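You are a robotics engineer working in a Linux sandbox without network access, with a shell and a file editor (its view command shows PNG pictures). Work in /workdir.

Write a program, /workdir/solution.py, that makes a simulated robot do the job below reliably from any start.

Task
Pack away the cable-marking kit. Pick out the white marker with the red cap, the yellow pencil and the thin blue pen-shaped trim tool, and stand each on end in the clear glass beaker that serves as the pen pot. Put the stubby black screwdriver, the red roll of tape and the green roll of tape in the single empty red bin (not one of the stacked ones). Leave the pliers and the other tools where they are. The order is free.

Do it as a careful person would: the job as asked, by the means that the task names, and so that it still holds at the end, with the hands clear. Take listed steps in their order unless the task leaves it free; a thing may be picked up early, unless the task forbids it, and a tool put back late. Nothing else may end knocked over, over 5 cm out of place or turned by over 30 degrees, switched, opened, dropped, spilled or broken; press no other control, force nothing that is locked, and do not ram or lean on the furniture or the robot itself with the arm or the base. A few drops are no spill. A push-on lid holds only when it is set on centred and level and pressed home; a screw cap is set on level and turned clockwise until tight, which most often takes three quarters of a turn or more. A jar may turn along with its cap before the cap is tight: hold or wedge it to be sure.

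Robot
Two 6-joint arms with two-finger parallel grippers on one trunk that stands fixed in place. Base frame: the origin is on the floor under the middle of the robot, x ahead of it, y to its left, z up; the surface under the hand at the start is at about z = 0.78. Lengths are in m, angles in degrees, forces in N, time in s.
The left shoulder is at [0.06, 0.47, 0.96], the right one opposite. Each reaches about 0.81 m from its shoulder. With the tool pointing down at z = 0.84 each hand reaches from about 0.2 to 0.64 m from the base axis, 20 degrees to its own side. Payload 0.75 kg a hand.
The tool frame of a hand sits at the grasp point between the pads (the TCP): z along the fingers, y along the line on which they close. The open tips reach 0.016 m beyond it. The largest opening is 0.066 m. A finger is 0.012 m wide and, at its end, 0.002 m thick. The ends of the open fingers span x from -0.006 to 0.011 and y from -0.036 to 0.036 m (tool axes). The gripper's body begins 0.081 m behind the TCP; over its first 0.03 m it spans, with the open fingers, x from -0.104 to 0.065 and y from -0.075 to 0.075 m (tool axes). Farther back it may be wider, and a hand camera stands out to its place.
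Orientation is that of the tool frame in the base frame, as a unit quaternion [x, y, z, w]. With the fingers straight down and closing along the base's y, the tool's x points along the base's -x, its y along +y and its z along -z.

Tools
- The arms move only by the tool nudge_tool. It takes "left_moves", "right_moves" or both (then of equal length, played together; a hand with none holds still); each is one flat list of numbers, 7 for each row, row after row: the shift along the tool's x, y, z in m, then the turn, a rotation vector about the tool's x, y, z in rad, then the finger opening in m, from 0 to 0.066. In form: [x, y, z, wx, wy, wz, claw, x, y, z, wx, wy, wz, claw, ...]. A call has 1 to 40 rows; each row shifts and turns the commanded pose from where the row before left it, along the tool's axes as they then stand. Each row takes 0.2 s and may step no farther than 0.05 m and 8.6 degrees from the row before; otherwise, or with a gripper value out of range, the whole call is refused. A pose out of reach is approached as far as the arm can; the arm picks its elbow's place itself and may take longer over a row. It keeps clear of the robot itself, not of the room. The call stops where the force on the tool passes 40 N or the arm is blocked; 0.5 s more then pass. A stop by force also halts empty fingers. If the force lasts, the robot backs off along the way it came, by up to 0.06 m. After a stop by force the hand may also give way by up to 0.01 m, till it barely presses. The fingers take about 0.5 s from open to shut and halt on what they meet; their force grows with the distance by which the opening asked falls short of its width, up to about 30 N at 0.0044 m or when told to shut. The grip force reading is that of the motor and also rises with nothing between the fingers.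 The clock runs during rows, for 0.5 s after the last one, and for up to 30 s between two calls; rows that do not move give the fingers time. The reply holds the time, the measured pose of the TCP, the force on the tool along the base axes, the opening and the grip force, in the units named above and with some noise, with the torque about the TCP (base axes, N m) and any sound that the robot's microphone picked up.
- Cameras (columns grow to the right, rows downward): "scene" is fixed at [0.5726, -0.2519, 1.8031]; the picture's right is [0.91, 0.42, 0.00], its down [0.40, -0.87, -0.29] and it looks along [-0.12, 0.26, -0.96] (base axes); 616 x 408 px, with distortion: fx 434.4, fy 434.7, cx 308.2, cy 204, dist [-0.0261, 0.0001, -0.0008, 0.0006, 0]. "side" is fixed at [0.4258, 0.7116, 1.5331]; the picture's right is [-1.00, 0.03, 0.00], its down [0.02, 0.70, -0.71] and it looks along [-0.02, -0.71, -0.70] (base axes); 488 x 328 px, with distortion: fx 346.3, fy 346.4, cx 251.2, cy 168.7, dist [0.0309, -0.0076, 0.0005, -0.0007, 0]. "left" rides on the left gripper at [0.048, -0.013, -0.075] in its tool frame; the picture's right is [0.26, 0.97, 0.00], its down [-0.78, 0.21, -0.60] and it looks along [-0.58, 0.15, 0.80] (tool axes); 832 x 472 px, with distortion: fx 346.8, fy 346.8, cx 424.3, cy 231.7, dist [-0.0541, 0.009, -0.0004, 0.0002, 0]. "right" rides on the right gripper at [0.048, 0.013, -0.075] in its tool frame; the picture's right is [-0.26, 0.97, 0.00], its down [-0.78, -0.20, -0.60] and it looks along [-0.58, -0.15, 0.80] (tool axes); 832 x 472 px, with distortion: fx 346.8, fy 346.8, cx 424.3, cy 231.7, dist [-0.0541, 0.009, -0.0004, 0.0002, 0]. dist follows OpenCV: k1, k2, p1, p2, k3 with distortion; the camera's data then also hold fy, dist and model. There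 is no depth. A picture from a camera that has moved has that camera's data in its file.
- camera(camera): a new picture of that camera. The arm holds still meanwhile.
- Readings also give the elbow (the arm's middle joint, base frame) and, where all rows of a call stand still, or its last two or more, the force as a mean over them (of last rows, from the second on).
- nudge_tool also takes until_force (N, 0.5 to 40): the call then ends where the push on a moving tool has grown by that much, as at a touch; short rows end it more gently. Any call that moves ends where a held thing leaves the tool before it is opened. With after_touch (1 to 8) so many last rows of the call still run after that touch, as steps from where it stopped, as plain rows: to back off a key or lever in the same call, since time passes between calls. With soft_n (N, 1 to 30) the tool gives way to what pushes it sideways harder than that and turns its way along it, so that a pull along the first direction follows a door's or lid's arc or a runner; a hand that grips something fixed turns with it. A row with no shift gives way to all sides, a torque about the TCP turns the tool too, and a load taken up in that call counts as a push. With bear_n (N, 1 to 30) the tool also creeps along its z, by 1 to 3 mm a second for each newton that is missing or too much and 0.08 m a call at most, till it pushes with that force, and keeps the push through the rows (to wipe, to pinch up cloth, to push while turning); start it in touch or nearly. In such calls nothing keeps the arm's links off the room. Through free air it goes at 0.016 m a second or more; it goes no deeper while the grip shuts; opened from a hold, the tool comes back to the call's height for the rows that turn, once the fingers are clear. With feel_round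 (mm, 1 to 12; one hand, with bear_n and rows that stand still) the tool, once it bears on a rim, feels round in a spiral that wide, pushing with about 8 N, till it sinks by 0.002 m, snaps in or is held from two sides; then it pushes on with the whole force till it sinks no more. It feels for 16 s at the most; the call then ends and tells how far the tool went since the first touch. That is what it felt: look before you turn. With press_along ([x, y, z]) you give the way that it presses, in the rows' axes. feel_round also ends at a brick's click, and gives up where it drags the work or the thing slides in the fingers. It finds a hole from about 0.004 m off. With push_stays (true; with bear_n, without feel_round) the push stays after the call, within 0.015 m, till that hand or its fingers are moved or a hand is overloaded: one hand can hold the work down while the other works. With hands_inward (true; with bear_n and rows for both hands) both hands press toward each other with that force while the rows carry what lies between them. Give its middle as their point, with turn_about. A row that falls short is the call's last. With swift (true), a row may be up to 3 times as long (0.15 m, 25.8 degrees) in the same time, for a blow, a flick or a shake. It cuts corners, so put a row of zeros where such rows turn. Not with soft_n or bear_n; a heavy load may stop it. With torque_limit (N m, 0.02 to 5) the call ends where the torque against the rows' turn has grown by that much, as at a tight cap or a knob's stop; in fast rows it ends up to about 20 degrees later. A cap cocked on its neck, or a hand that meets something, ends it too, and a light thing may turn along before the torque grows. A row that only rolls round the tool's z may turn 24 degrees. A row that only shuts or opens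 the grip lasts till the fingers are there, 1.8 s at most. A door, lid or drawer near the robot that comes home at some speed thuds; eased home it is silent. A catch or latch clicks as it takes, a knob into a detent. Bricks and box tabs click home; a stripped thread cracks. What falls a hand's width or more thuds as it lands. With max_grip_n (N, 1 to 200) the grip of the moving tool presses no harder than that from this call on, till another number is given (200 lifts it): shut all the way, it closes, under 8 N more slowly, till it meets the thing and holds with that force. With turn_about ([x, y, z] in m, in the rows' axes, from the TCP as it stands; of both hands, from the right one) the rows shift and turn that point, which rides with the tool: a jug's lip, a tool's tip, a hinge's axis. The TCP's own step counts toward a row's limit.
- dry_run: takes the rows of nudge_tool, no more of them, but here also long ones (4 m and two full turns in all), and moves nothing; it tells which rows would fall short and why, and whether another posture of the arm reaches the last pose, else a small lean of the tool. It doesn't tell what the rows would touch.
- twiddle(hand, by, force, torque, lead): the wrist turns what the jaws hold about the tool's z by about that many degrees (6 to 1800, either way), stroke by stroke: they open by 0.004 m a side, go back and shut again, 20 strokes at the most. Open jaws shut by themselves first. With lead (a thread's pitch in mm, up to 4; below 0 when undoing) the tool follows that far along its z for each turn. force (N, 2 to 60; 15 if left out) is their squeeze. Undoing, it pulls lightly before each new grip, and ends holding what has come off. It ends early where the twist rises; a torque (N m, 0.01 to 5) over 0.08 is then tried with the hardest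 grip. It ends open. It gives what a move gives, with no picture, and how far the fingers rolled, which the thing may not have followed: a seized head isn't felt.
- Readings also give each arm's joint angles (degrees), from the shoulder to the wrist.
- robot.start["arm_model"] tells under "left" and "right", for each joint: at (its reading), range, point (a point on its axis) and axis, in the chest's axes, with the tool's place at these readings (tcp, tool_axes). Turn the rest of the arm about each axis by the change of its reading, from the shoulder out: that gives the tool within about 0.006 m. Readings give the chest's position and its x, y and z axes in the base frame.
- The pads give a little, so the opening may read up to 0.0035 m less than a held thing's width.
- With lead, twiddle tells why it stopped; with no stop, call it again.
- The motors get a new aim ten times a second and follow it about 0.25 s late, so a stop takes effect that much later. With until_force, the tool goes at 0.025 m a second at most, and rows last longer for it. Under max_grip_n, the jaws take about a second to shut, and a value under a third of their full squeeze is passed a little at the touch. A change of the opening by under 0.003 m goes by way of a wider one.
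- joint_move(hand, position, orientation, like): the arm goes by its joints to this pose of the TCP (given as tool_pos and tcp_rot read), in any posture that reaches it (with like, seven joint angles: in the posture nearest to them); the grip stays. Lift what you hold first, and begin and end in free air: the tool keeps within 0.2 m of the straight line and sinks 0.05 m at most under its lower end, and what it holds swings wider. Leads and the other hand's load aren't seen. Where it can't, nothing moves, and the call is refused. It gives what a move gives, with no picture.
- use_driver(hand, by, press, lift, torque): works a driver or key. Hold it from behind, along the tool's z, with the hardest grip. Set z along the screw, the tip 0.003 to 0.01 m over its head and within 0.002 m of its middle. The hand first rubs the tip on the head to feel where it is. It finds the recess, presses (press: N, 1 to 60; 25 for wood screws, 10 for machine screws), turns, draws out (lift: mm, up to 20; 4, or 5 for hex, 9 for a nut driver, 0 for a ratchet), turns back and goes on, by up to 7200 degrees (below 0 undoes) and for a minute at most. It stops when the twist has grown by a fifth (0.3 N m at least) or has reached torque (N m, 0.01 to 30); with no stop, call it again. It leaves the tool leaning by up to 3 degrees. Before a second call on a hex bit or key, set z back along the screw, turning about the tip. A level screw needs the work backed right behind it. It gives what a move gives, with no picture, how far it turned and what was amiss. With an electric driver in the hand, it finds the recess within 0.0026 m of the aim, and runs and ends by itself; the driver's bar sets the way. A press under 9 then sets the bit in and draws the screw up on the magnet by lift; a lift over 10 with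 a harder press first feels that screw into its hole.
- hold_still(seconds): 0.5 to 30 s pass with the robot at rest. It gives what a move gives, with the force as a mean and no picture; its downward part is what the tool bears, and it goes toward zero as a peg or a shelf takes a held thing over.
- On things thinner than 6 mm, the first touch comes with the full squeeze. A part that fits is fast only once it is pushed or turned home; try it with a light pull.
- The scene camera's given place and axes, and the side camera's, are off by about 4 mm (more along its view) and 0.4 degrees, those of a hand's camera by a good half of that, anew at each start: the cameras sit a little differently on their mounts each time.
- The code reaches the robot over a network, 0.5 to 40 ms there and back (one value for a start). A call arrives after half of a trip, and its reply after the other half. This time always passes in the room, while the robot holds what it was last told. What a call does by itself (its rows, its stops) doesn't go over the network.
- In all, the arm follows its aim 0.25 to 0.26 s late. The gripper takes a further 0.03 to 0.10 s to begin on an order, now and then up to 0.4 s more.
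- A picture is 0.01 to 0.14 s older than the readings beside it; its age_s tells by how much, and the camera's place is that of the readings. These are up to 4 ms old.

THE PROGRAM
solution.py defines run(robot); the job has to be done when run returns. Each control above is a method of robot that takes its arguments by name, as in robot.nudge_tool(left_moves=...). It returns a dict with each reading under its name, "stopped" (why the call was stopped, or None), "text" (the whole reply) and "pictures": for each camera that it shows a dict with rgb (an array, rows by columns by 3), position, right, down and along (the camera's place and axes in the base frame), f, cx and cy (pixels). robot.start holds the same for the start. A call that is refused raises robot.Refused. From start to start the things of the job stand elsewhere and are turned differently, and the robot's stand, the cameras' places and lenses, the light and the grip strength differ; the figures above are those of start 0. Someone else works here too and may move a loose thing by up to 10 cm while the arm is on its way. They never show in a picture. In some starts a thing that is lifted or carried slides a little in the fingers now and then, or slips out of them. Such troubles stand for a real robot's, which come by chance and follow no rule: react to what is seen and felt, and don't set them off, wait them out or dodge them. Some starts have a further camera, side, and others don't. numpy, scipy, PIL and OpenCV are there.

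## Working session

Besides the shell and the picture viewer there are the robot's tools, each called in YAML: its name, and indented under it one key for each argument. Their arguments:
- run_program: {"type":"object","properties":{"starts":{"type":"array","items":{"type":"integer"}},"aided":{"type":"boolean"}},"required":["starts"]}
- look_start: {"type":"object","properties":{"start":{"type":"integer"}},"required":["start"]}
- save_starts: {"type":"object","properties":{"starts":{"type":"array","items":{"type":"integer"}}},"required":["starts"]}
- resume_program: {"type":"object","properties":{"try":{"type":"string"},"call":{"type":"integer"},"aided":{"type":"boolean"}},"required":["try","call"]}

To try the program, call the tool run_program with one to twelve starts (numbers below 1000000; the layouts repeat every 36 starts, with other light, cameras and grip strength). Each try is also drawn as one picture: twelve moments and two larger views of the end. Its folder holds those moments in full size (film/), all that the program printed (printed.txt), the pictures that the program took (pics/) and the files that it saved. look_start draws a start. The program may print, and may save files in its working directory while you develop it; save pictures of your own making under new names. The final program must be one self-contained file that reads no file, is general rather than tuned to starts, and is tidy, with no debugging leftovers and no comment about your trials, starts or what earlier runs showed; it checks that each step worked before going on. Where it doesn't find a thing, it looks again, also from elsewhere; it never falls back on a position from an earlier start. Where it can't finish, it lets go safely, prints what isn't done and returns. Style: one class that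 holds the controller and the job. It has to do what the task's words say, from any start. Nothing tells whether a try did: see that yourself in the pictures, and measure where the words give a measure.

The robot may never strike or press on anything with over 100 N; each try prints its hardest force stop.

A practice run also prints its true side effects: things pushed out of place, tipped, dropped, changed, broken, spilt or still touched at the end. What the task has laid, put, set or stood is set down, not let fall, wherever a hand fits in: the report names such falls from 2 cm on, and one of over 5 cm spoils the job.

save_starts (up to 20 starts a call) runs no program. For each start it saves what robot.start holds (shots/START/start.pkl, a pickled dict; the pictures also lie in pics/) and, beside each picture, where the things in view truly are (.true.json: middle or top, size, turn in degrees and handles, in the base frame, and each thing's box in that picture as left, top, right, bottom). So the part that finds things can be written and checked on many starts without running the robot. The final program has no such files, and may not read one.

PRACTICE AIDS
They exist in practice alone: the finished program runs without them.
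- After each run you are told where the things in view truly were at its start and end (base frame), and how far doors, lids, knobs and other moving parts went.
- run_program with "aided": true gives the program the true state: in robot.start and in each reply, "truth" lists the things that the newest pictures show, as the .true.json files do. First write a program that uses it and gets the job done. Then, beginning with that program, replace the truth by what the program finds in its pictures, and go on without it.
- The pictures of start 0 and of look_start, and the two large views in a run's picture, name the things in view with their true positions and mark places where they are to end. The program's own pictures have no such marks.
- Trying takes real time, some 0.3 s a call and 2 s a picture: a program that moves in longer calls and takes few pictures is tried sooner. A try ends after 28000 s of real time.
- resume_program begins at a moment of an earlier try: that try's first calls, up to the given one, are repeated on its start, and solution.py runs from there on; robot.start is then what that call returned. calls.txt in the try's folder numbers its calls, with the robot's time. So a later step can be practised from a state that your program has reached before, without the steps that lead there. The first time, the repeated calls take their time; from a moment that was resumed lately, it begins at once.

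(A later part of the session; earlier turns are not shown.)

View /workdir/view/a.png

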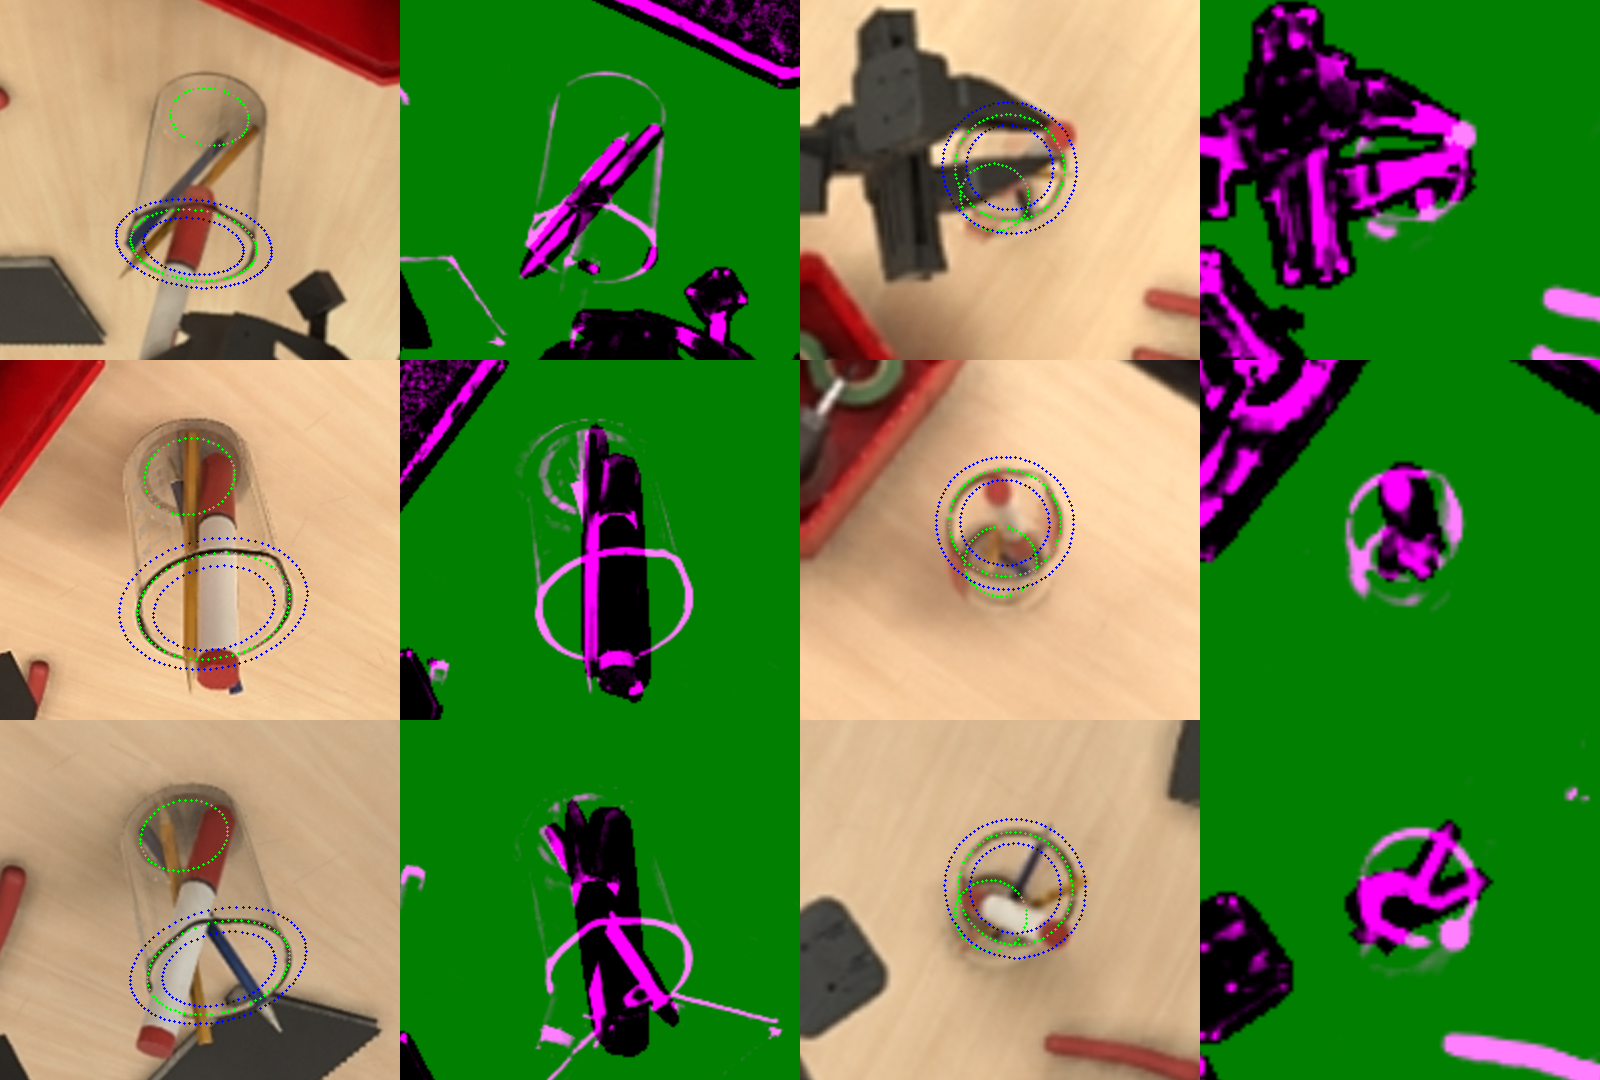

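```bash
cd /workdir && wc -l src/*.py && cat src/a_geom.py src/b_things.py
```

```text
  144 src/a_geom.py
  182 src/b_things.py
  337 src/c_vision.py
  156 src/d_plan.py
  744 src/e_job.py
 1563 total
"""Packs away the cable-marking kit: three pens into the beaker, two tapes and a screwdriver into the bin.

All places are kept in the frame of the scene camera. Hand pictures are matched to the wood grain
that this camera sees, which tells where a hand truly is and so calibrates each arm as it works.
"""
from contextlib import suppress
from functools import lru_cache
from itertools import product
from types import SimpleNamespace as Record

import cv2
import numpy as np
from scipy.optimize import least_squares
from scipy.spatial import ConvexHull, cKDTree
from scipy.spatial.transform import Rotation

rad = np.radians
TABLE = 0.78
UP = np.array([0.0, 0.0, 1.0])
SIDES = ("left", "right")
OPEN = 0.066


class Trouble(Exception):
    """A step did not work and has to be tried afresh."""


# ---------------------------------------------------------------- arm

MIRROR = {"left": -1, "right": 1}
SHOULDER = {side: np.array([0.06, -0.47 * MIRROR[side], 0.96]) for side in SIDES}
UPPER_ARM, FOREARM, HAND = np.array([0.0596, 0.0, 0.3]), 0.3, 0.1997
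LOWEST_JOINTS = rad([-165, -95, 33, -160, -95, -168])
HIGHEST_JOINTS = rad([165, 66, 160, 160, 115, 168])


def rot(axis, angle):
    """Rotation matrix (or a stack of them) about axis 0, 1 or 2."""
    i, j = (axis + 1) % 3, (axis + 2) % 3
    matrix = np.zeros(np.shape(angle) + (3, 3))
    matrix[..., axis, axis] = 1
    matrix[..., i, i] = matrix[..., j, j] = np.cos(angle)
    matrix[..., j, i] = np.sin(angle)
    matrix[..., i, j] = -matrix[..., j, i]
    return matrix


def turn(vector):
    return Rotation.from_rotvec(vector).as_matrix()


def turn_of(matrix):
    return Rotation.from_matrix(matrix).as_rotvec()


def angle_between(first, second):
    return np.linalg.norm(turn_of(first.T @ second))


def eased(steps):
    """Shares of a way that is so many steps long, with a half step at either end."""
    count = int(steps) + 2
    return np.r_[np.arange(count - 1) + 0.5, count - 1] / (count - 1)


def wrap(angle):
    return (angle + np.pi) % (2 * np.pi) - np.pi


def unit(vector):
    return vector / np.linalg.norm(vector, axis=-1, keepdims=True)


def bearing(vector):
    return np.arctan2(vector[..., 1], vector[..., 0])


def heading(angle):
    return np.stack([np.cos(angle), np.sin(angle), np.zeros_like(angle)], -1)


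def pointing(azimuth, tilt=0.0, roll=0.0):
    """Tool axes with the fingers tilted from straight down toward an azimuth, then rolled."""
    return rot(2, azimuth) @ rot(1, np.pi - tilt) @ rot(2, roll)


def links(side, q):
    """Elbow, wrist, TCP and tool axes at six joint angles."""
    mirror = MIRROR[side]
    waist = rot(2, mirror * q[0])
    elbow = SHOULDER[side] + waist @ rot(1, q[1]) @ UPPER_ARM
    forearm = waist @ rot(1, q[1] + q[2])
    wrist = elbow + FOREARM * forearm[:, 2]
    axes = forearm @ rot(2, mirror * q[3]) @ rot(1, q[4]) @ rot(2, mirror * q[5])
    return elbow, wrist, wrist + HAND * axes[:, 2], axes


def joints_for(side, tcp, axes, near=None):
    """Elbow-up joint angles for a tool pose, or None if it is out of reach."""
    mirror, upper = MIRROR[side], np.linalg.norm(UPPER_ARM)
    wrist = tcp - HAND * axes[:, 2] - SHOULDER[side]
    cosine = (wrist @ wrist - upper ** 2 - FOREARM ** 2) / (2 * upper * FOREARM)
    if abs(cosine) > 1:
        return None
    waist, bend, kink = bearing(wrist), np.arccos(cosine), np.arctan2(UPPER_ARM[0], UPPER_ARM[2])
    lean = (np.arctan2(np.hypot(wrist[0], wrist[1]), wrist[2]) - kink
            - np.arctan2(FOREARM * np.sin(bend), upper + FOREARM * cosine))
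    rest = (rot(2, waist) @ rot(1, lean + bend + kink)).T @ axes
    twist, roll = bearing(rest[:, 2]), np.arctan2(rest[2, 1], -rest[2, 0])
    pitch = np.arccos(np.clip(rest[2, 2], -1, 1))
    flip = abs(twist) > rad(115) if near is None else abs(wrap(twist - mirror * near[3])) > np.pi / 2
    if flip:
        twist, pitch, roll = wrap(twist + np.pi), -pitch, wrap(roll + np.pi)
    return np.array([mirror * waist, lean, bend + kink, mirror * twist, pitch, mirror * roll])


def joint_lag(side, q, direction):
    """How far the soft joints come to rest from their command, by gravity and by friction."""
    elbow, wrist, tcp, _ = links(side, q)
    levers = (np.array([elbow, wrist, tcp]) - SHOULDER[side]) @ heading(MIRROR[side] * q[0])
    torque = levers @ [8.7, 8.0, 4.4]
    sag = np.array([0.0, 0.17 * torque + 0.12, 0.38, 0.0, 0.1, 0.0])
    friction = np.array([0.17, 0.75 + 0.055 * torque, 0.45, 0.24, 0.2, 0.16])
    return rad(sag - direction * friction)


@lru_cache(maxsize=None)
def hand_spheres(side, opening):
    """The gripper as spheres (x, y, z, radius) in the tool frame."""
    spheres = []
    depths = [0.014, 0.010, 0.005, 0.0, -0.007, -0.015, -0.024, -0.034, -0.044, -0.054, -0.07]
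    for z, sign in product(depths, (-1, 1)):
        radius = np.interp(z, [-0.045, -0.02, 0.0, 0.016], [0.014, 0.0085, 0.004, 0.0015])
        low = np.interp(z, [-0.07, -0.052, 0.016], [-0.022, -0.031, -0.004]) + radius
        high = np.interp(z, [-0.07, -0.05, -0.035, 0.016], [0.022, 0.032, 0.024, 0.008]) - radius
        for x in np.linspace(low, high, int((high - low) / max(radius, 0.003)) + 2):
            spheres.append((x, sign * (opening / 2 + radius), z, radius))
    for x, y in product(np.linspace(-0.02, 0.012, 3), np.linspace(-0.064, 0.064, 11)):
        spheres.append((x, y, -0.093, 0.015))
    spheres += [(x, 0.013 * MIRROR[side], -0.084, r) for x, r in ((0.052, 0.017), (0.032, 0.01))]
    spheres += [(x, y, -0.117, 0.023) for x, y in product((-0.085, -0.06), (-0.008, 0.008))]
    spheres += [(0.0, 0.0, z, 0.036) for z in (-0.125, -0.15, -0.175, -0.2)]
    return np.array(spheres)


# ---------------------------------------------------------------- shapes of the things

FACING, OUTLINE, ALWAYS = (0.0, 2.0), (-0.28, 0.28), (-2.0, 2.0)
BIN_FLOOR, BEAKER_FLOOR, BEAKER_RIM, BEAKER_RADIUS = 0.006, 0.003, 0.095, 0.0343
TAPE_HEIGHT, TAPE_RADIUS, HOLE_RADIUS = 0.019, 0.031, 0.017


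def revolve(profile, step, axis=0):
    """Points and normals on the surface swept by a polyline of (position on the axis, radius)."""
    points, normals = [], []
    for start, end in zip(np.array(profile[:-1]), np.array(profile[1:])):
        count = max(1, round(np.linalg.norm(end - start) / step))
        along, outward = unit(end - start)
        for share in (np.arange(count) + 0.5) / count:
            position, radius = start + share * (end - start)
            angles = np.linspace(0, 2 * np.pi, 2 * max(3, round(np.pi * radius / step)), endpoint=False)
            ring = heading(angles + 2.4 * len(points))
            points.append(radius * ring + position * UP)
            normals.append(along * ring - outward * UP)
    order = [2, 0, 1] if axis == 0 else [0, 1, 2]
    return np.vstack(points)[:, order], np.vstack(normals)[:, order]


def joined(*surfaces):
    return tuple(np.vstack(arrays) for arrays in zip(*surfaces))


def quad(corners, step):
    """Points on a flat four-cornered face."""
    a, b, c, d = np.array(corners)
    u = np.linspace(0, 1, int(np.linalg.norm(b - a) / step) + 2)[:, None, None]
    v = np.linspace(0, 1, int(np.linalg.norm(d - a) / step) + 2)[None, :, None]
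    return ((1 - v) * (a + u * (b - a)) + v * (d + u * (c - d))).reshape(-1, 3)


def outline(points, margin, axis=0):
    """Points and normals that lie a margin off the convex hull, to be used where seen edge-on."""
    normals = np.array([np.cos(lat) * heading(lon) + np.sin(lat) * UP
                        for lat, lon in product(rad(np.arange(-75, 76, 15)), rad(np.arange(0, 360, 15)))])
    normals = normals[:, [2, 0, 1]] if axis == 0 else normals
    reach = normals @ points.T
    n, p = np.nonzero(reach > reach.max(1, keepdims=True) - 1e-4)
    weight = 1 / np.bincount(p)[p] ** 0.7
    chosen = np.searchsorted(np.cumsum(weight), (np.arange(360) + 0.5) / 360 * weight.sum())
    return points[p[chosen]] + margin * normals[n[chosen]], normals[n[chosen]]


def edges(corners, margin):
    """Like an outline, for a body with flat faces: points and normals along the edges of its hull."""
    hull, points, normals = ConvexHull(corners), [], []
    for face, neighbours in enumerate(hull.neighbors):
        for other in neighbours[neighbours > face]:
            start, end = corners[np.intersect1d(*hull.simplices[[face, other]])]
            first, second = hull.equations[[face, other], :3]
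            bend = np.linalg.norm(second - first)
            if bend > 0.3:
                shares = np.linspace(0.05, 0.95, int(np.linalg.norm(end - start) * bend / 0.004) + 1)[:, None]
                fan = (0.618 * np.arange(len(shares))[:, None] % 1 - 0.5) * (1 - 0.3 / bend)
                points.append(start + shares * (end - start))
                normals.append(unit((first + second) / 2 + fan * (second - first)))
    return np.vstack(points) + margin * np.vstack(normals), np.vstack(normals)


def feature(colour, surface, where=FACING, present=True, weight=1.0):
    """Probe points at which a colour has to be present or absent."""
    points, normals = surface
    order = np.random.default_rng(0).permutation(len(points))
    return Record(colour=colour, points=np.float32(np.c_[points, np.ones(len(points))][order]),
                  planes=np.float32(np.c_[normals, (points * normals).sum(1)][order]),
                  where=where, present=present, weight=weight)


def halo(colour, points, margin, axis=0, weight=1.0):
    return feature(colour, outline(points, margin, axis), OUTLINE, False, weight)


def beads(places, radii):
    """Spheres (x, y, z, radius) along x."""
    return np.c_[places, np.zeros((len(places), 2)), radii * np.ones(len(places))]


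def thin_pen(colour):
    """A 0.12 m pen along x with its point at the negative end."""
    body = revolve([(-0.048, 0), (-0.047, 0.0033), (0.0595, 0.0033), (0.06, 0)], 0.003)[0]
    point = revolve([(-0.06, 0), (-0.048, 0.0033)], 0.002)[0]
    ends = [revolve([(x, 0.0015), (x + 0.005, 0.0015)], 0.002) for x in (-0.047, 0.054, -0.054, 0.061)]
    features = [feature(colour, revolve([(-0.046, 0.002), (0.058, 0.002)], 0.005)),
                halo(colour, body, 0.005, weight=2.0),
                feature("wood", outline(body, 0.008), OUTLINE, weight=0.5),
                feature(colour, joined(*ends[:2]), ALWAYS, weight=0.2),
                feature(colour, joined(*ends[2:]), ALWAYS, False, 0.2),
                feature("edgy", revolve([(-0.058, 0.001), (-0.054, 0.002)], 0.001), ALWAYS, weight=0.04),
                feature("edgy", revolve([(0.067, 0.002), (0.071, 0.001)], 0.001), ALWAYS, False, 0.04)]
    return Record(kind="pen", colour=colour, rest=0.003, half=0.06, features=features,
                  grips=((0.047, 0.007, 0.0), (-0.038, 0.007, 0.3)), points=np.vstack([body, point]),
                  spheres=beads(np.linspace(-0.057, 0.057, 24), 0.0035))


def marker():
    """Along x with the cap at the positive end."""
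    body = revolve([(-0.0675, 0), (-0.067, 0.0092), (0.067, 0.0092), (0.0675, 0)], 0.003)[0]
    cap = revolve([(0.022, 0.008), (0.066, 0.008), (0.0665, 0)], 0.005)
    plug = revolve([(-0.0665, 0), (-0.066, 0.007), (-0.06, 0.007)], 0.003)
    features = [feature("red", joined(cap, plug), weight=1.2),
                feature("white", revolve([(-0.057, 0.007), (0.018, 0.007)], 0.005), weight=0.7),
                feature("red", revolve([(-0.057, 0.007), (0.018, 0.007)], 0.005), present=False),
                halo("red", body, 0.004), halo("white", body, 0.004, weight=0.5)]
    return Record(kind="pen", colour="red", rest=0.009, half=0.0675, features=features,
                  grips=((0.048, 0.02, 0.3), (-0.048, 0.018, 0.0)), points=body,
                  spheres=beads(np.linspace(-0.06, 0.06, 16), 0.01))


def screwdriver():
    """Along x, from the thickest part of the handle toward the bit."""
    profile = np.array([(-0.018, 0), (-0.017, 0.011), (-0.01, 0.0172), (0.008, 0.0175), (0.025, 0.013),
                        (0.033, 0.0145), (0.035, 0)])
    handle = revolve(profile, 0.003)[0]
    shaft = revolve([(0.034, 0.003), (0.069, 0.003), (0.072, 0)], 0.003)[0]
    features = [feature("dark", revolve(profile * 0.93, 0.006)), halo("dark", handle, 0.004),
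                feature("steel", revolve([(0.038, 0.002), (0.07, 0.002)], 0.003), weight=0.6),
                feature("steel", outline(shaft[shaft[:, 0] > 0.045], 0.005), OUTLINE, False, 0.3),
                feature("wood", outline(handle, 0.012), OUTLINE, weight=0.5),
                feature("green", revolve(profile * 0.93, 0.006), present=False, weight=2.0),
                feature("orange", revolve([(-0.032, 0.008), (0.05, 0.008)], 0.005), present=False, weight=4.0)]
    spheres = np.vstack([beads([-0.002, 0.006, 0.015, 0.024], [0.017, 0.017, 0.015, 0.014]),
                         beads(np.linspace(0.038, 0.07, 8), 0.003)])
    return Record(kind="screwdriver", colour="dark", rest=0.0165, features=features,
                  grips=((0.002, 0.034, 0.0), (0.052, 0.006, 1.0)), points=np.vstack([handle, shaft]), spheres=spheres)


def tape(colour):
    """Lying flat, about z."""
    top = TAPE_HEIGHT / 2
    body = revolve([(-top, HOLE_RADIUS), (-top, TAPE_RADIUS), (top, TAPE_RADIUS), (top, HOLE_RADIUS),
                    (-top, HOLE_RADIUS)], 0.003, 2)[0]
    features = [feature(colour, revolve([(-top, 0.03), (top, 0.03), (top, 0.021)], 0.005, 2)),
                feature(colour, revolve([(top, 0.0195), (top, 0.016)], 0.002, 2), present=False),
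                halo(colour, body, 0.004, 2)]
    if colour == "red":
        features.append(feature("green", revolve([(top, 0.028), (top, 0.018)], 0.004, 2), present=False, weight=3.0))
    spheres = np.array([[*(0.025 * heading(angle) + z * UP), 0.0065]
                        for angle, z in product(rad(np.arange(0, 360, 15)), (-0.003, 0.003))])
    return Record(kind="tape", colour=colour, rest=top, features=features, points=body, spheres=spheres)


def beaker():
    """Standing on the origin; the glass shows only as the dark lines of its rim and its foot."""
    def ring(height, radius):
        return revolve([(height - 1e-4, radius), (height, radius)], 0.003, 2)
    features = [feature("line", ring(BEAKER_RIM, BEAKER_RADIUS), ALWAYS),
                feature("line", ring(BEAKER_FLOOR, 0.0235), ALWAYS, weight=0.5),
                feature("line", ring(BEAKER_RIM, BEAKER_RADIUS + 0.008), ALWAYS, False, 0.5),
                feature("line", ring(BEAKER_RIM, BEAKER_RADIUS - 0.007), ALWAYS, False, 0.5)]
    wall = revolve([(0, 0.03), (0.01, 0.032), (BEAKER_RIM - 0.004, 0.032), (BEAKER_RIM + 0.002, 0.037)], 0.003, 2)
    return Record(kind="beaker", colour=None, rest=0.0, points=wall[0], features=features)


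def parts_bin():
    """Standing on the origin with the low hopper front toward +y."""
    w, back, foot, step, front, rim, lip = 0.0455, -0.09, 0.067, 0.042, 0.094, 0.079, 0.042
    faces = [[(-w, back, 0), (w, back, 0), (w, back, rim), (-w, back, rim)],
             [(-w, foot, 0), (w, foot, 0), (w, front, lip - 0.015), (-w, front, lip - 0.015)],
             [(-w, front, lip - 0.015), (w, front, lip - 0.015), (w, front, lip), (-w, front, lip)],
             [(-w, back, rim), (w, back, rim), (w, back - 0.005, rim), (-w, back - 0.005, rim)]]
    for x in (-w, w):
        flange = x * 0.053 / w
        faces += [[(x, back, 0), (x, step, 0), (x, step, rim), (x, back, rim)],
                  [(x, step, 0), (x, foot, 0), (x, front, lip), (x, step, rim)],
                  [(x, back, rim), (x, step, rim), (flange, step, rim), (flange, back, rim)]]
    points = np.vstack([quad(face, 0.003) for face in faces])
    inside = points[::41] * [0.9, 0.95, 1]
    corners = np.vstack(faces)
    features = [feature("red", edges(corners, -0.003), OUTLINE), feature("red", edges(corners, 0.003), OUTLINE, False),
                feature("red", (inside, 0 * inside), ALWAYS, weight=0.4)]
    return Record(kind="bin", colour="red", rest=0.0, points=points, features=features)


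SHAPES = {"bin": parts_bin(), "beaker": beaker(), "marker": marker(), "pencil": thin_pen("yellow"),
          "trim tool": thin_pen("blue"), "red tape": tape("red"), "green tape": tape("green"),
          "screwdriver": screwdriver()}
```

```bash
cd /workdir && cat src/c_vision.py
```

```text
# ---------------------------------------------------------------- pictures

CELL = 0.0015
COARSE, FINE = (2, 8), (1.2, 5)
GRID = np.float32(np.stack([*np.meshgrid(np.arange(0.17, 0.92, CELL), np.arange(-0.62, 0.62, CELL), indexing="ij"),
                            np.full((500, 827), TABLE)], -1))


def blur(image, sigma):
    return cv2.GaussianBlur(image, (0, 0), sigma)


def masked_blur(image, mask, sigma):
    return blur(image * mask, sigma) / (blur(mask, sigma) + 1e-4)


def disc(size):
    return cv2.getStructuringElement(cv2.MORPH_ELLIPSE, (size, size))


def ramp(value, low, high):
    return np.clip((value - low) / (high - low), 0, 1)


def through_lens(view, right, down, along):
    """Pixel columns and rows of points in the camera's axes; those behind it land outside the picture."""
    k1, k2, p1, p2 = (float(value) for value in view.dist[:4])
    nearness = 1 / np.maximum(along, 1e-3)
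    x, y = right * nearness, down * nearness
    r2 = np.minimum(x * x + y * y, 2.5)
    scale = 1 + r2 * (k1 + k2 * r2) + np.clip(2 * p1 * y + 2 * p2 * x, -0.01, 0.01)
    return (x * scale + p2 * r2) * view.fx + view.cx, (y * scale + p1 * r2) * view.fy + view.cy


def project(view, points):
    local = np.float32(view.axes) @ (np.float32(points) - np.float32(view.position)).reshape(-1, 3).T
    return through_lens(view, *local.reshape(3, *np.shape(points)[:-1]))


def sample(image, pixels):
    return cv2.remap(image, *pixels, cv2.INTER_LINEAR)


def make_view(picture, position, axes, usual_wood):
    """A picture with its camera, and with maps of the colours as they differ from the wood's."""
    view = Record(position=position, axes=axes, fx=float(picture["f"]), fy=float(picture.get("fy", picture["f"])),
                  cx=float(picture["cx"]), cy=float(picture["cy"]), dist=picture.get("dist", np.zeros(5)))
    logs = np.log(np.float32(picture["rgb"]) + 8)
    tones = np.dstack([logs[..., 0] - logs[..., 1], logs[..., 1] - logs[..., 2], logs[..., 1]])
    bench = sample(tones, project(view, GRID[110:430:4, 100:700:4])).reshape(-1, 3)
    bench = bench[np.all((bench > [0.0, 0.05, 4.7]) & (bench < [0.36, 0.42, 6.0]), axis=1)]
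    view.wood_tone = np.median(bench, 0) if len(bench) > 60 else usual_wood
    smooth = blur(tones, 0.8) - view.wood_tone
    light = np.ascontiguousarray(smooth[..., 2])
    slope = np.hypot(cv2.Sobel(light, -1, 1, 0), cv2.Sobel(light, -1, 0, 1)) / 8
    view.woody = np.float32((abs(smooth[..., 0]) < 0.13) & (abs(smooth[..., 1]) < 0.11) & (light > -0.45))
    view.wood = cv2.erode(view.woody * (slope < 0.025), np.ones((3, 3)))
    view.grain = (logs[..., 1] + logs[..., 2]) / 2

    small = cv2.resize(np.dstack([smooth * view.wood[..., None], view.wood]), None, fx=0.125, fy=0.125,
                       interpolation=cv2.INTER_AREA)
    small = blur(small, 4)
    shading = cv2.resize(small[..., :3] / (small[..., 3:] + 0.02), light.shape[::-1])
    rg, gb, light = np.moveaxis(blur(tones, 0.5) - view.wood_tone - shading, 2, 0)
    blueness = blur(np.exp(light - gb) - np.exp(light + rg), 0.7)
    maps = {"red": ramp(rg - 0.7 * np.clip(gb, -0.3, 0), 0.15, 0.5) * ramp(gb - 0.35 * rg, 0.15, 0.0),
            "green": ramp(-rg, 0.15, 0.4) * ramp(gb, -0.05, 0.12),
            "blue": ramp(blueness, 0.04, 0.13) * ramp(-light, 0.2, 0.55) * ramp(-gb, 0.05, 0.18),
            "yellow": (ramp(gb, 0.08, 0.35) * ramp(rg, -0.15, -0.05) * ramp(rg - 0.5 * gb, 0.25, 0.1)
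                       * ramp(light, -1.2, -0.8)),
            "white": ramp(-rg - gb, 0.06, 0.18) * ramp(light, -0.45, -0.2),
            "dark": (ramp(-light - 1.5 * np.clip(rg + gb, -0.25, 0), 0.55, 1.0) * ramp(rg, 0.35, 0.15)
                     * ramp(-rg, 0.55, 0.4) * ramp(gb, 0.3, 0.15)),
            "orange": ramp(rg, 0.15, 0.3) * ramp(gb - 0.35 * rg, 0.0, 0.12),
            "wood": view.woody,
            "edgy": cv2.dilate(ramp(slope, 0.012, 0.035), disc(5)),
            "line": ramp(cv2.morphologyEx(np.ascontiguousarray(light), cv2.MORPH_BLACKHAT, disc(9)), 0.04, 0.3)}
    maps["steel"] = np.maximum.reduce([maps["line"], maps["dark"], maps["white"], ramp(-light, 0.3, 0.6)])
    view.maps = {colour: np.float32(values) for colour, values in maps.items()}
    view.dull = (np.maximum(maps["dark"], maps["blue"]) > 0.15) & (gb > -0.42)
    view.shown = np.ones_like(view.woody)
    return view


def silhouette(view, points, grow):
    """Mask of the convex hull of some points, grown by so many pixels."""
    mask = np.zeros(view.shown.shape, np.uint8)
    pixels = np.clip(np.stack(project(view, points), -1), -3000, 3000)
    hull = cv2.convexHull(np.int32(np.round(pixels)))
    cv2.fillConvexPoly(mask, hull, 1)
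    cv2.polylines(mask, [hull], True, 1, 2 * grow + 1)
    return mask > 0


def agreement(views, features, axes, origins, most=400):
    """How well a shape fits the views in each of many poses (0 to 1), and how much of it shows."""
    hits, seen = np.zeros((2, len(features), len(origins)))
    shown = 0.0
    for view in views:
        eye = np.einsum("hi,hij->hj", view.position - origins, axes)
        eye = np.float32(np.c_[eye, -np.ones(len(eye))] / np.linalg.norm(eye, axis=1, keepdims=True))
        frames = np.float32(view.axes @ np.dstack([axes, origins - view.position])).transpose(1, 0, 2)
        for i, part in enumerate(features):
            pixels = through_lens(view, *(frames @ part.points[:most].T))
            facing = eye @ part.planes[:most].T
            counted = ramp(np.minimum(facing - part.where[0], part.where[1] - facing), 0.0, 0.15)
            visible = sample(view.shown, pixels) * counted
            value = sample(view.maps[part.colour], pixels)
            hits[i] += (visible * (value if part.present else 1 - value)).sum(1)
            seen[i] += visible.sum(1)
            if i < 2 and part.present:
                shown = np.maximum(shown, visible.sum(1) / (counted.sum(1) + 1e-6))
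    weights = np.array([part.weight for part in features])
    return np.exp(weights @ np.log(0.04 + 0.96 * (hits + 0.25) / (seen + 0.5)) / 2), shown


def best_fit(views, features, pose_of, seeds, steps, surprise=None):
    """Searches the parameters of a pose, first among seeds and then around the best of them."""
    def merit(params, parts=None, most=400):
        score, shown = agreement(views, features[:parts], *pose_of(params), most)
        return score * ramp(shown, 0.15, 0.3) * (0.8 + 0.2 / (1 + surprise(params)) if surprise else 1.0)

    steps = np.array(steps)
    for parts, most, keep in ((2, 24, 2500), (None, 48, 2500)):
        rough = [merit(seeds[i:i + 8000], parts, most) for i in range(0, len(seeds), 8000)]
        seeds = seeds[np.argsort(-np.concatenate(rough))[:keep]]
    leaders = []
    while len(seeds) and len(leaders) < 12:
        leaders.append(seeds[0])
        seeds = seeds[np.any(abs(seeds - seeds[0]) > 4 * steps, axis=1)]
    leaders = np.array(leaders)
    pattern = np.unique(np.array(list(product((0, -1, 1), repeat=len(steps)))) * steps, axis=0)
    pattern = pattern[np.argsort(np.count_nonzero(pattern, axis=1), kind="stable")]
    for scale, keep in ((1, 12), (1, 8), (1, 6), (0.5, 4), (0.5, 4), (0.5, 2), (0.25, 2), (0.25, 1), (0.12, 1),
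                        (0.12, 1)):
        trials = leaders[:, None] + scale * pattern
        merits = merit(trials.reshape(-1, len(steps))).reshape(len(leaders), -1)
        leaders = trials[np.arange(len(leaders)), merits.argmax(1)][np.argsort(-merits.max(1))[:keep]]
    axes, origins = pose_of(leaders)
    return Record(params=leaders[0], axes=axes[0], origin=origins[0], score=float(merits.max()),
                  shown=float(agreement(views, features, axes, origins)[1][0]))


def find_lying(views, shape, features, height, centre, radius, yaw=None):
    """Looks for a thing that lies level at a height, within a radius of a place and perhaps near a yaw."""
    spots = GRID[::8, ::8].copy() if shape.kind == "bin" else GRID[::3, ::3].copy()
    spots[..., 2] = height + {"tape": TAPE_HEIGHT / 2, "bin": 0.04}.get(shape.kind, 0.0)
    anchors = {"pen": (0.044,) if shape.colour == "red" else (-0.03, 0.04)}.get(shape.kind, (0.0,))
    keep = np.linalg.norm(spots[..., :2] - centre[:2], axis=-1) < radius + max(anchors) + 0.005
    if shape.colour:
        coloured = np.max([sample(view.maps[shape.colour] * view.shown, project(view, spots)) for view in views], 0)
        keep &= (cv2.dilate(coloured, disc(13)) if shape.kind == "tape" else coloured) > 0.3
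    spots = np.vstack([spots[keep, :2], centre[:2]])
    yaws = rad(np.arange(0, 360, {"pen": 6, "screwdriver": 20, "bin": 12}.get(shape.kind, 360)))
    if yaw is not None:
        yaws = yaw + yaws[abs(wrap(yaws)) < rad(50)]
    seeds = np.c_[np.repeat(spots, len(yaws), 0), np.tile(yaws, len(spots))]
    seeds = np.vstack([seeds - anchor * heading(seeds[:, 2]) for anchor in anchors] + [seeds[-len(yaws):]])

    def pose_of(params):
        return rot(2, params[:, 2]), np.c_[params[:, :2], np.full(len(params), height)]

    def surprise(params):
        return 0.0 if yaw is None or shape.kind == "tape" else ((params[:, 2] - yaw) / rad(15)) ** 2

    steps = {"pen": (0.002, 0.002, 0.035), "screwdriver": (0.002, 0.002, 0.1),
             "bin": (0.004, 0.004, 0.06)}.get(shape.kind, (0.002, 0.002, 0.0))
    fits = [best_fit(views, features, pose_of, seeds, steps, surprise)]
    if shape.kind in ("pen", "bin"):
        along = fits[0].axes[:, 0 if shape.kind == "pen" else 1]
        for flip in (0, np.pi) if yaw is None else (0,):
            seeds = fits[0].params + flip * UP + np.linspace(-0.016, 0.016, 9)[:, None] * along
            fits.append(best_fit(views, features, pose_of, seeds, steps, surprise))
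    return max(fits, key=lambda fit: fit.score)


def find_binned(views, shape, box):
    """Looks for a thing in the bin, on its floor or on the tapes."""
    is_tape = shape.kind == "tape"
    low, high = np.array([(-0.015, -0.06), (0.015, 0.06)] if is_tape else [(-0.03, -0.072), (0.03, 0.078)])

    def pose_of(params):
        places = np.c_[np.clip(params[:, :2], low, high), BIN_FLOOR + shape.rest + np.maximum(params[:, 3], 0)]
        return rot(2, params[:, 2]), box.origin + places @ box.axes.T

    seeds = np.array(list(product(np.arange(low[0], high[0], 0.004), np.arange(low[1], high[1], 0.004),
                                  rad(np.arange(0, 360, 360 if is_tape else 30)), np.arange(5) * TAPE_HEIGHT / 2)))
    features = [part for part in off_table(shape) if (part.colour, part.where) != ("red", OUTLINE)]
    return best_fit(views, features, pose_of, seeds, (0.002, 0.002, 0.0 if is_tape else 0.12, 0.003))


def find_leaning(views, shape, foot):
    """Looks for a pen that stands on the floor of a beaker and leans on its rim."""
    radius = shape.spheres[0, 3]

    def pose_of(params):
        spread = np.maximum(np.linalg.norm(params[:, :2], axis=1, keepdims=True) / (0.032 - radius), 1)
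        bottom = foot + np.c_[params[:, :2] / spread, np.full(len(params), BEAKER_FLOOR + radius / 3)]
        upward = unit(foot + BEAKER_RIM * UP + (0.033 - radius) * heading(params[:, 2]) - bottom)
        along, across = upward * params[:, 3:], heading(bearing(upward) + np.pi / 2)
        return np.dstack([along, across, np.cross(along, across)]), bottom + shape.half * upward

    places = np.arange(-0.03, 0.031, 0.005)
    seeds = np.array([seed for seed in product(places, places, rad(np.arange(0, 360, 10)), (-1, 1))
                      if np.hypot(*seed[:2]) < 0.034 - radius])
    return best_fit(views, off_table(shape), pose_of, seeds, (0.002, 0.002, 0.07, 0.0))


def find_held(views, shape, tcp, axes, hold):
    """Looks for a thing between the fingers, where it may have slid or swung; gives its pose in the tool frame."""
    def hold_of(params):
        swing, pinch = rot(1, params[:, 3]), np.array([0.002, 0.0, 0.01])
        return swing @ hold.axes, pinch + swing @ (hold.origin - pinch) + params[:, :3]

    def pose_of(params):
        held_axes, held_origins = hold_of(params)
        return axes @ held_axes, tcp + held_origins @ axes.T

    def surprise(params):
        return ((params / [0.018, 0.008, 0.01, rad(15)]) ** 2).sum(1)

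    seeds = np.array(list(product(np.arange(-0.02, 0.021, 0.004), (-0.003, 0.0, 0.003),
                                  np.arange(-0.008, 0.009, 0.004), rad(np.arange(-90, 91, 3)))))
    fit = best_fit(views, off_table(shape), pose_of, seeds, (0.002, 0.001, 0.002, 0.025), surprise)
    (fit.axes,), (fit.origin,) = hold_of(fit.params[None])
    return fit


def off_table(shape):
    """The features of a shape that do not need the table behind it."""
    return [part for part in shape.features if part.colour not in ("wood", "edgy", "steel", "white")]


def relief(grain, mask, fine, coarse):
    """The wood grain between two scales, at an even contrast."""
    band = masked_blur(grain, mask, fine) - masked_blur(grain, mask, coarse)
    return np.clip(band / np.sqrt(masked_blur(band * band, mask, 8) + 4e-6), -2.5, 2.5) * mask


def match_grain(view, reference, pivot, search):
    """True place and axes of a hand camera and their information matrix, or None if no match is found."""
    grain = masked_blur(view.grain, view.wood, 1.0)
    reach = max(1.8 * (view.position[2] - TABLE), 0.25)

    def moved(motion):
        spin = turn(motion[3:])
        return Record(**{**vars(view), "position": spin @ (view.position - pivot) + pivot + motion[:3],
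                         "axes": view.axes @ spin.T})

    def flatten(motion, grid):
        camera = moved(motion)
        pixels = project(camera, grid)
        near = np.linalg.norm(grid - np.float32(camera.position), axis=-1) < reach
        return sample(grain, pixels), np.float32(near & (sample(view.wood, pixels) > 0.9))

    rows, columns = np.nonzero(flatten(np.zeros(6), GRID[::4, ::4])[1])
    if len(rows) < 150:
        return None
    window = np.s_[max(rows.min() * 4 - 16, 0):rows.max() * 4 + 16,
                   max(columns.min() * 4 - 16, 0):columns.max() * 4 + 16]
    grid, prior = GRID[window], np.diag([0.015 ** -2] * 3 + [0.1 ** -2] * 3)

    def refine(motion, scales):
        wanted = reference.relief[scales][window]
        for _ in range(15):
            flat, mask = flatten(motion, grid)
            seen = relief(flat, mask, *scales)
            both = cv2.erode(mask * reference.wood[window], np.ones((3, 3))) > 0
            if both.sum() < 2000:
                return Record(motion=motion, likeness=0.0)
            slope = np.stack([cv2.Sobel(wanted + seen, -1, *order)[both] for order in ((0, 1), (1, 0))], 1)
            rays = grid[both] - moved(motion).position
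            slope = np.c_[slope, -(slope * rays[:, :2]).sum(1) / rays[:, 2]] / (16 * CELL)
            jacobian = np.c_[slope, np.cross(grid[both] - pivot - motion[:3], slope)]
            misfit = (seen - wanted)[both]
            weighted = jacobian.T / (30 * (1 + misfit ** 2))
            step = 1.5 * np.linalg.solve(weighted @ jacobian + prior, weighted @ misfit - prior @ motion)
            motion = np.r_[motion[:3] + step[:3], turn_of(turn(step[3:]) @ turn(motion[3:]))]
            if abs(step[:3]).max() < 1e-4 and abs(step[3:]).max() < 5e-4:
                break
        return Record(motion=motion, likeness=np.corrcoef(seen[both], wanted[both])[0, 1],
                      information=weighted @ jacobian)

    def guesses():
        wanted = cv2.copyMakeBorder(reference.relief[COARSE][window], 40, 40, 40, 40, cv2.BORDER_CONSTANT)
        found = []
        for yaw, tip in product(range(-9, 10, 3), ((0, 0), (4, 0), (-4, 0), (0, 4), (0, -4))):
            motion = np.r_[0, 0, 0, rad(tip), rad(yaw)]
            flat, mask = flatten(motion, grid)
            likeness = cv2.matchTemplate(wanted, relief(flat, mask, *COARSE), cv2.TM_CCORR) / (mask.sum() + 1)
            motion[:2] = (np.array(np.unravel_index(likeness.argmax(), likeness.shape)) - 40) * CELL
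            found.append((likeness.max(), motion))
        return [motion for _, motion in sorted(found, key=lambda entry: -entry[0])[:4]]

    for guess in guesses() if search else [np.zeros(6)]:
        match = refine(refine(guess, COARSE).motion, FINE)
        if match.likeness > 0.68:
            camera = moved(match.motion)
            return Record(position=camera.position, axes=camera.axes, information=match.information,
                          likeness=match.likeness)
    return None


def grain_reference(view):
    """The table's wood grain as the scene camera sees it, flattened onto the grid."""
    pixels = project(view, GRID)
    wood, grain = np.float32(sample(view.wood * view.shown, pixels) > 0.9), sample(view.grain, pixels)
    return Record(wood=wood, relief={scales: relief(grain, wood, *scales) for scales in (COARSE, FINE)})


def hide(view, spheres):
    """Marks as hidden what is dark within the outline of some spheres (x, y, z, radius) of the robot."""
    near = np.zeros(view.shown.shape, np.uint8)
    depths = (spheres[:, :3] - view.position) @ view.axes[2]
    for u, v, depth, radius in zip(*project(view, spheres[:, :3]), depths, spheres[:, 3]):
        if depth > 0.01 and max(abs(u), abs(v)) < 2000:
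            cv2.circle(near, (int(u), int(v)), int(view.fx * radius / depth) + 2, 1, -1)
    view.shown *= 1 - cv2.dilate(near * view.dull, disc(5))


def table_top(view):
    """Grid mask of bare wood, and x of the wood's front edge at each grid column."""
    wood = np.uint8(sample(view.woody * view.shown, project(view, GRID)) > 0.5)
    middle = abs(GRID[0, :, 1]) < 0.4
    _, labels, stats, _ = cv2.connectedComponentsWithStats(cv2.morphologyEx(wood, cv2.MORPH_OPEN, disc(7)) * middle)
    first = (labels == 1 + stats[1:, cv2.CC_STAT_AREA].argmax()).argmax(0)
    level = middle & (abs(first - np.median(first[middle])) < 10)
    edge = np.polyval(np.polyfit(GRID[0, level, 1], GRID[first[level], 0, 0], 1), GRID[0, :, 1])
    return wood * (GRID[..., 0] > edge), edge


def edging(edge):
    """Spheres that cover the black strip along the table's front."""
    line = np.c_[edge, GRID[0, :, 1:]][::5]
    return np.vstack([np.c_[line - [back, 0, 0], np.full(len(line), 0.008)] for back in (0.01, 0.022, 0.034, 0.046)])
```

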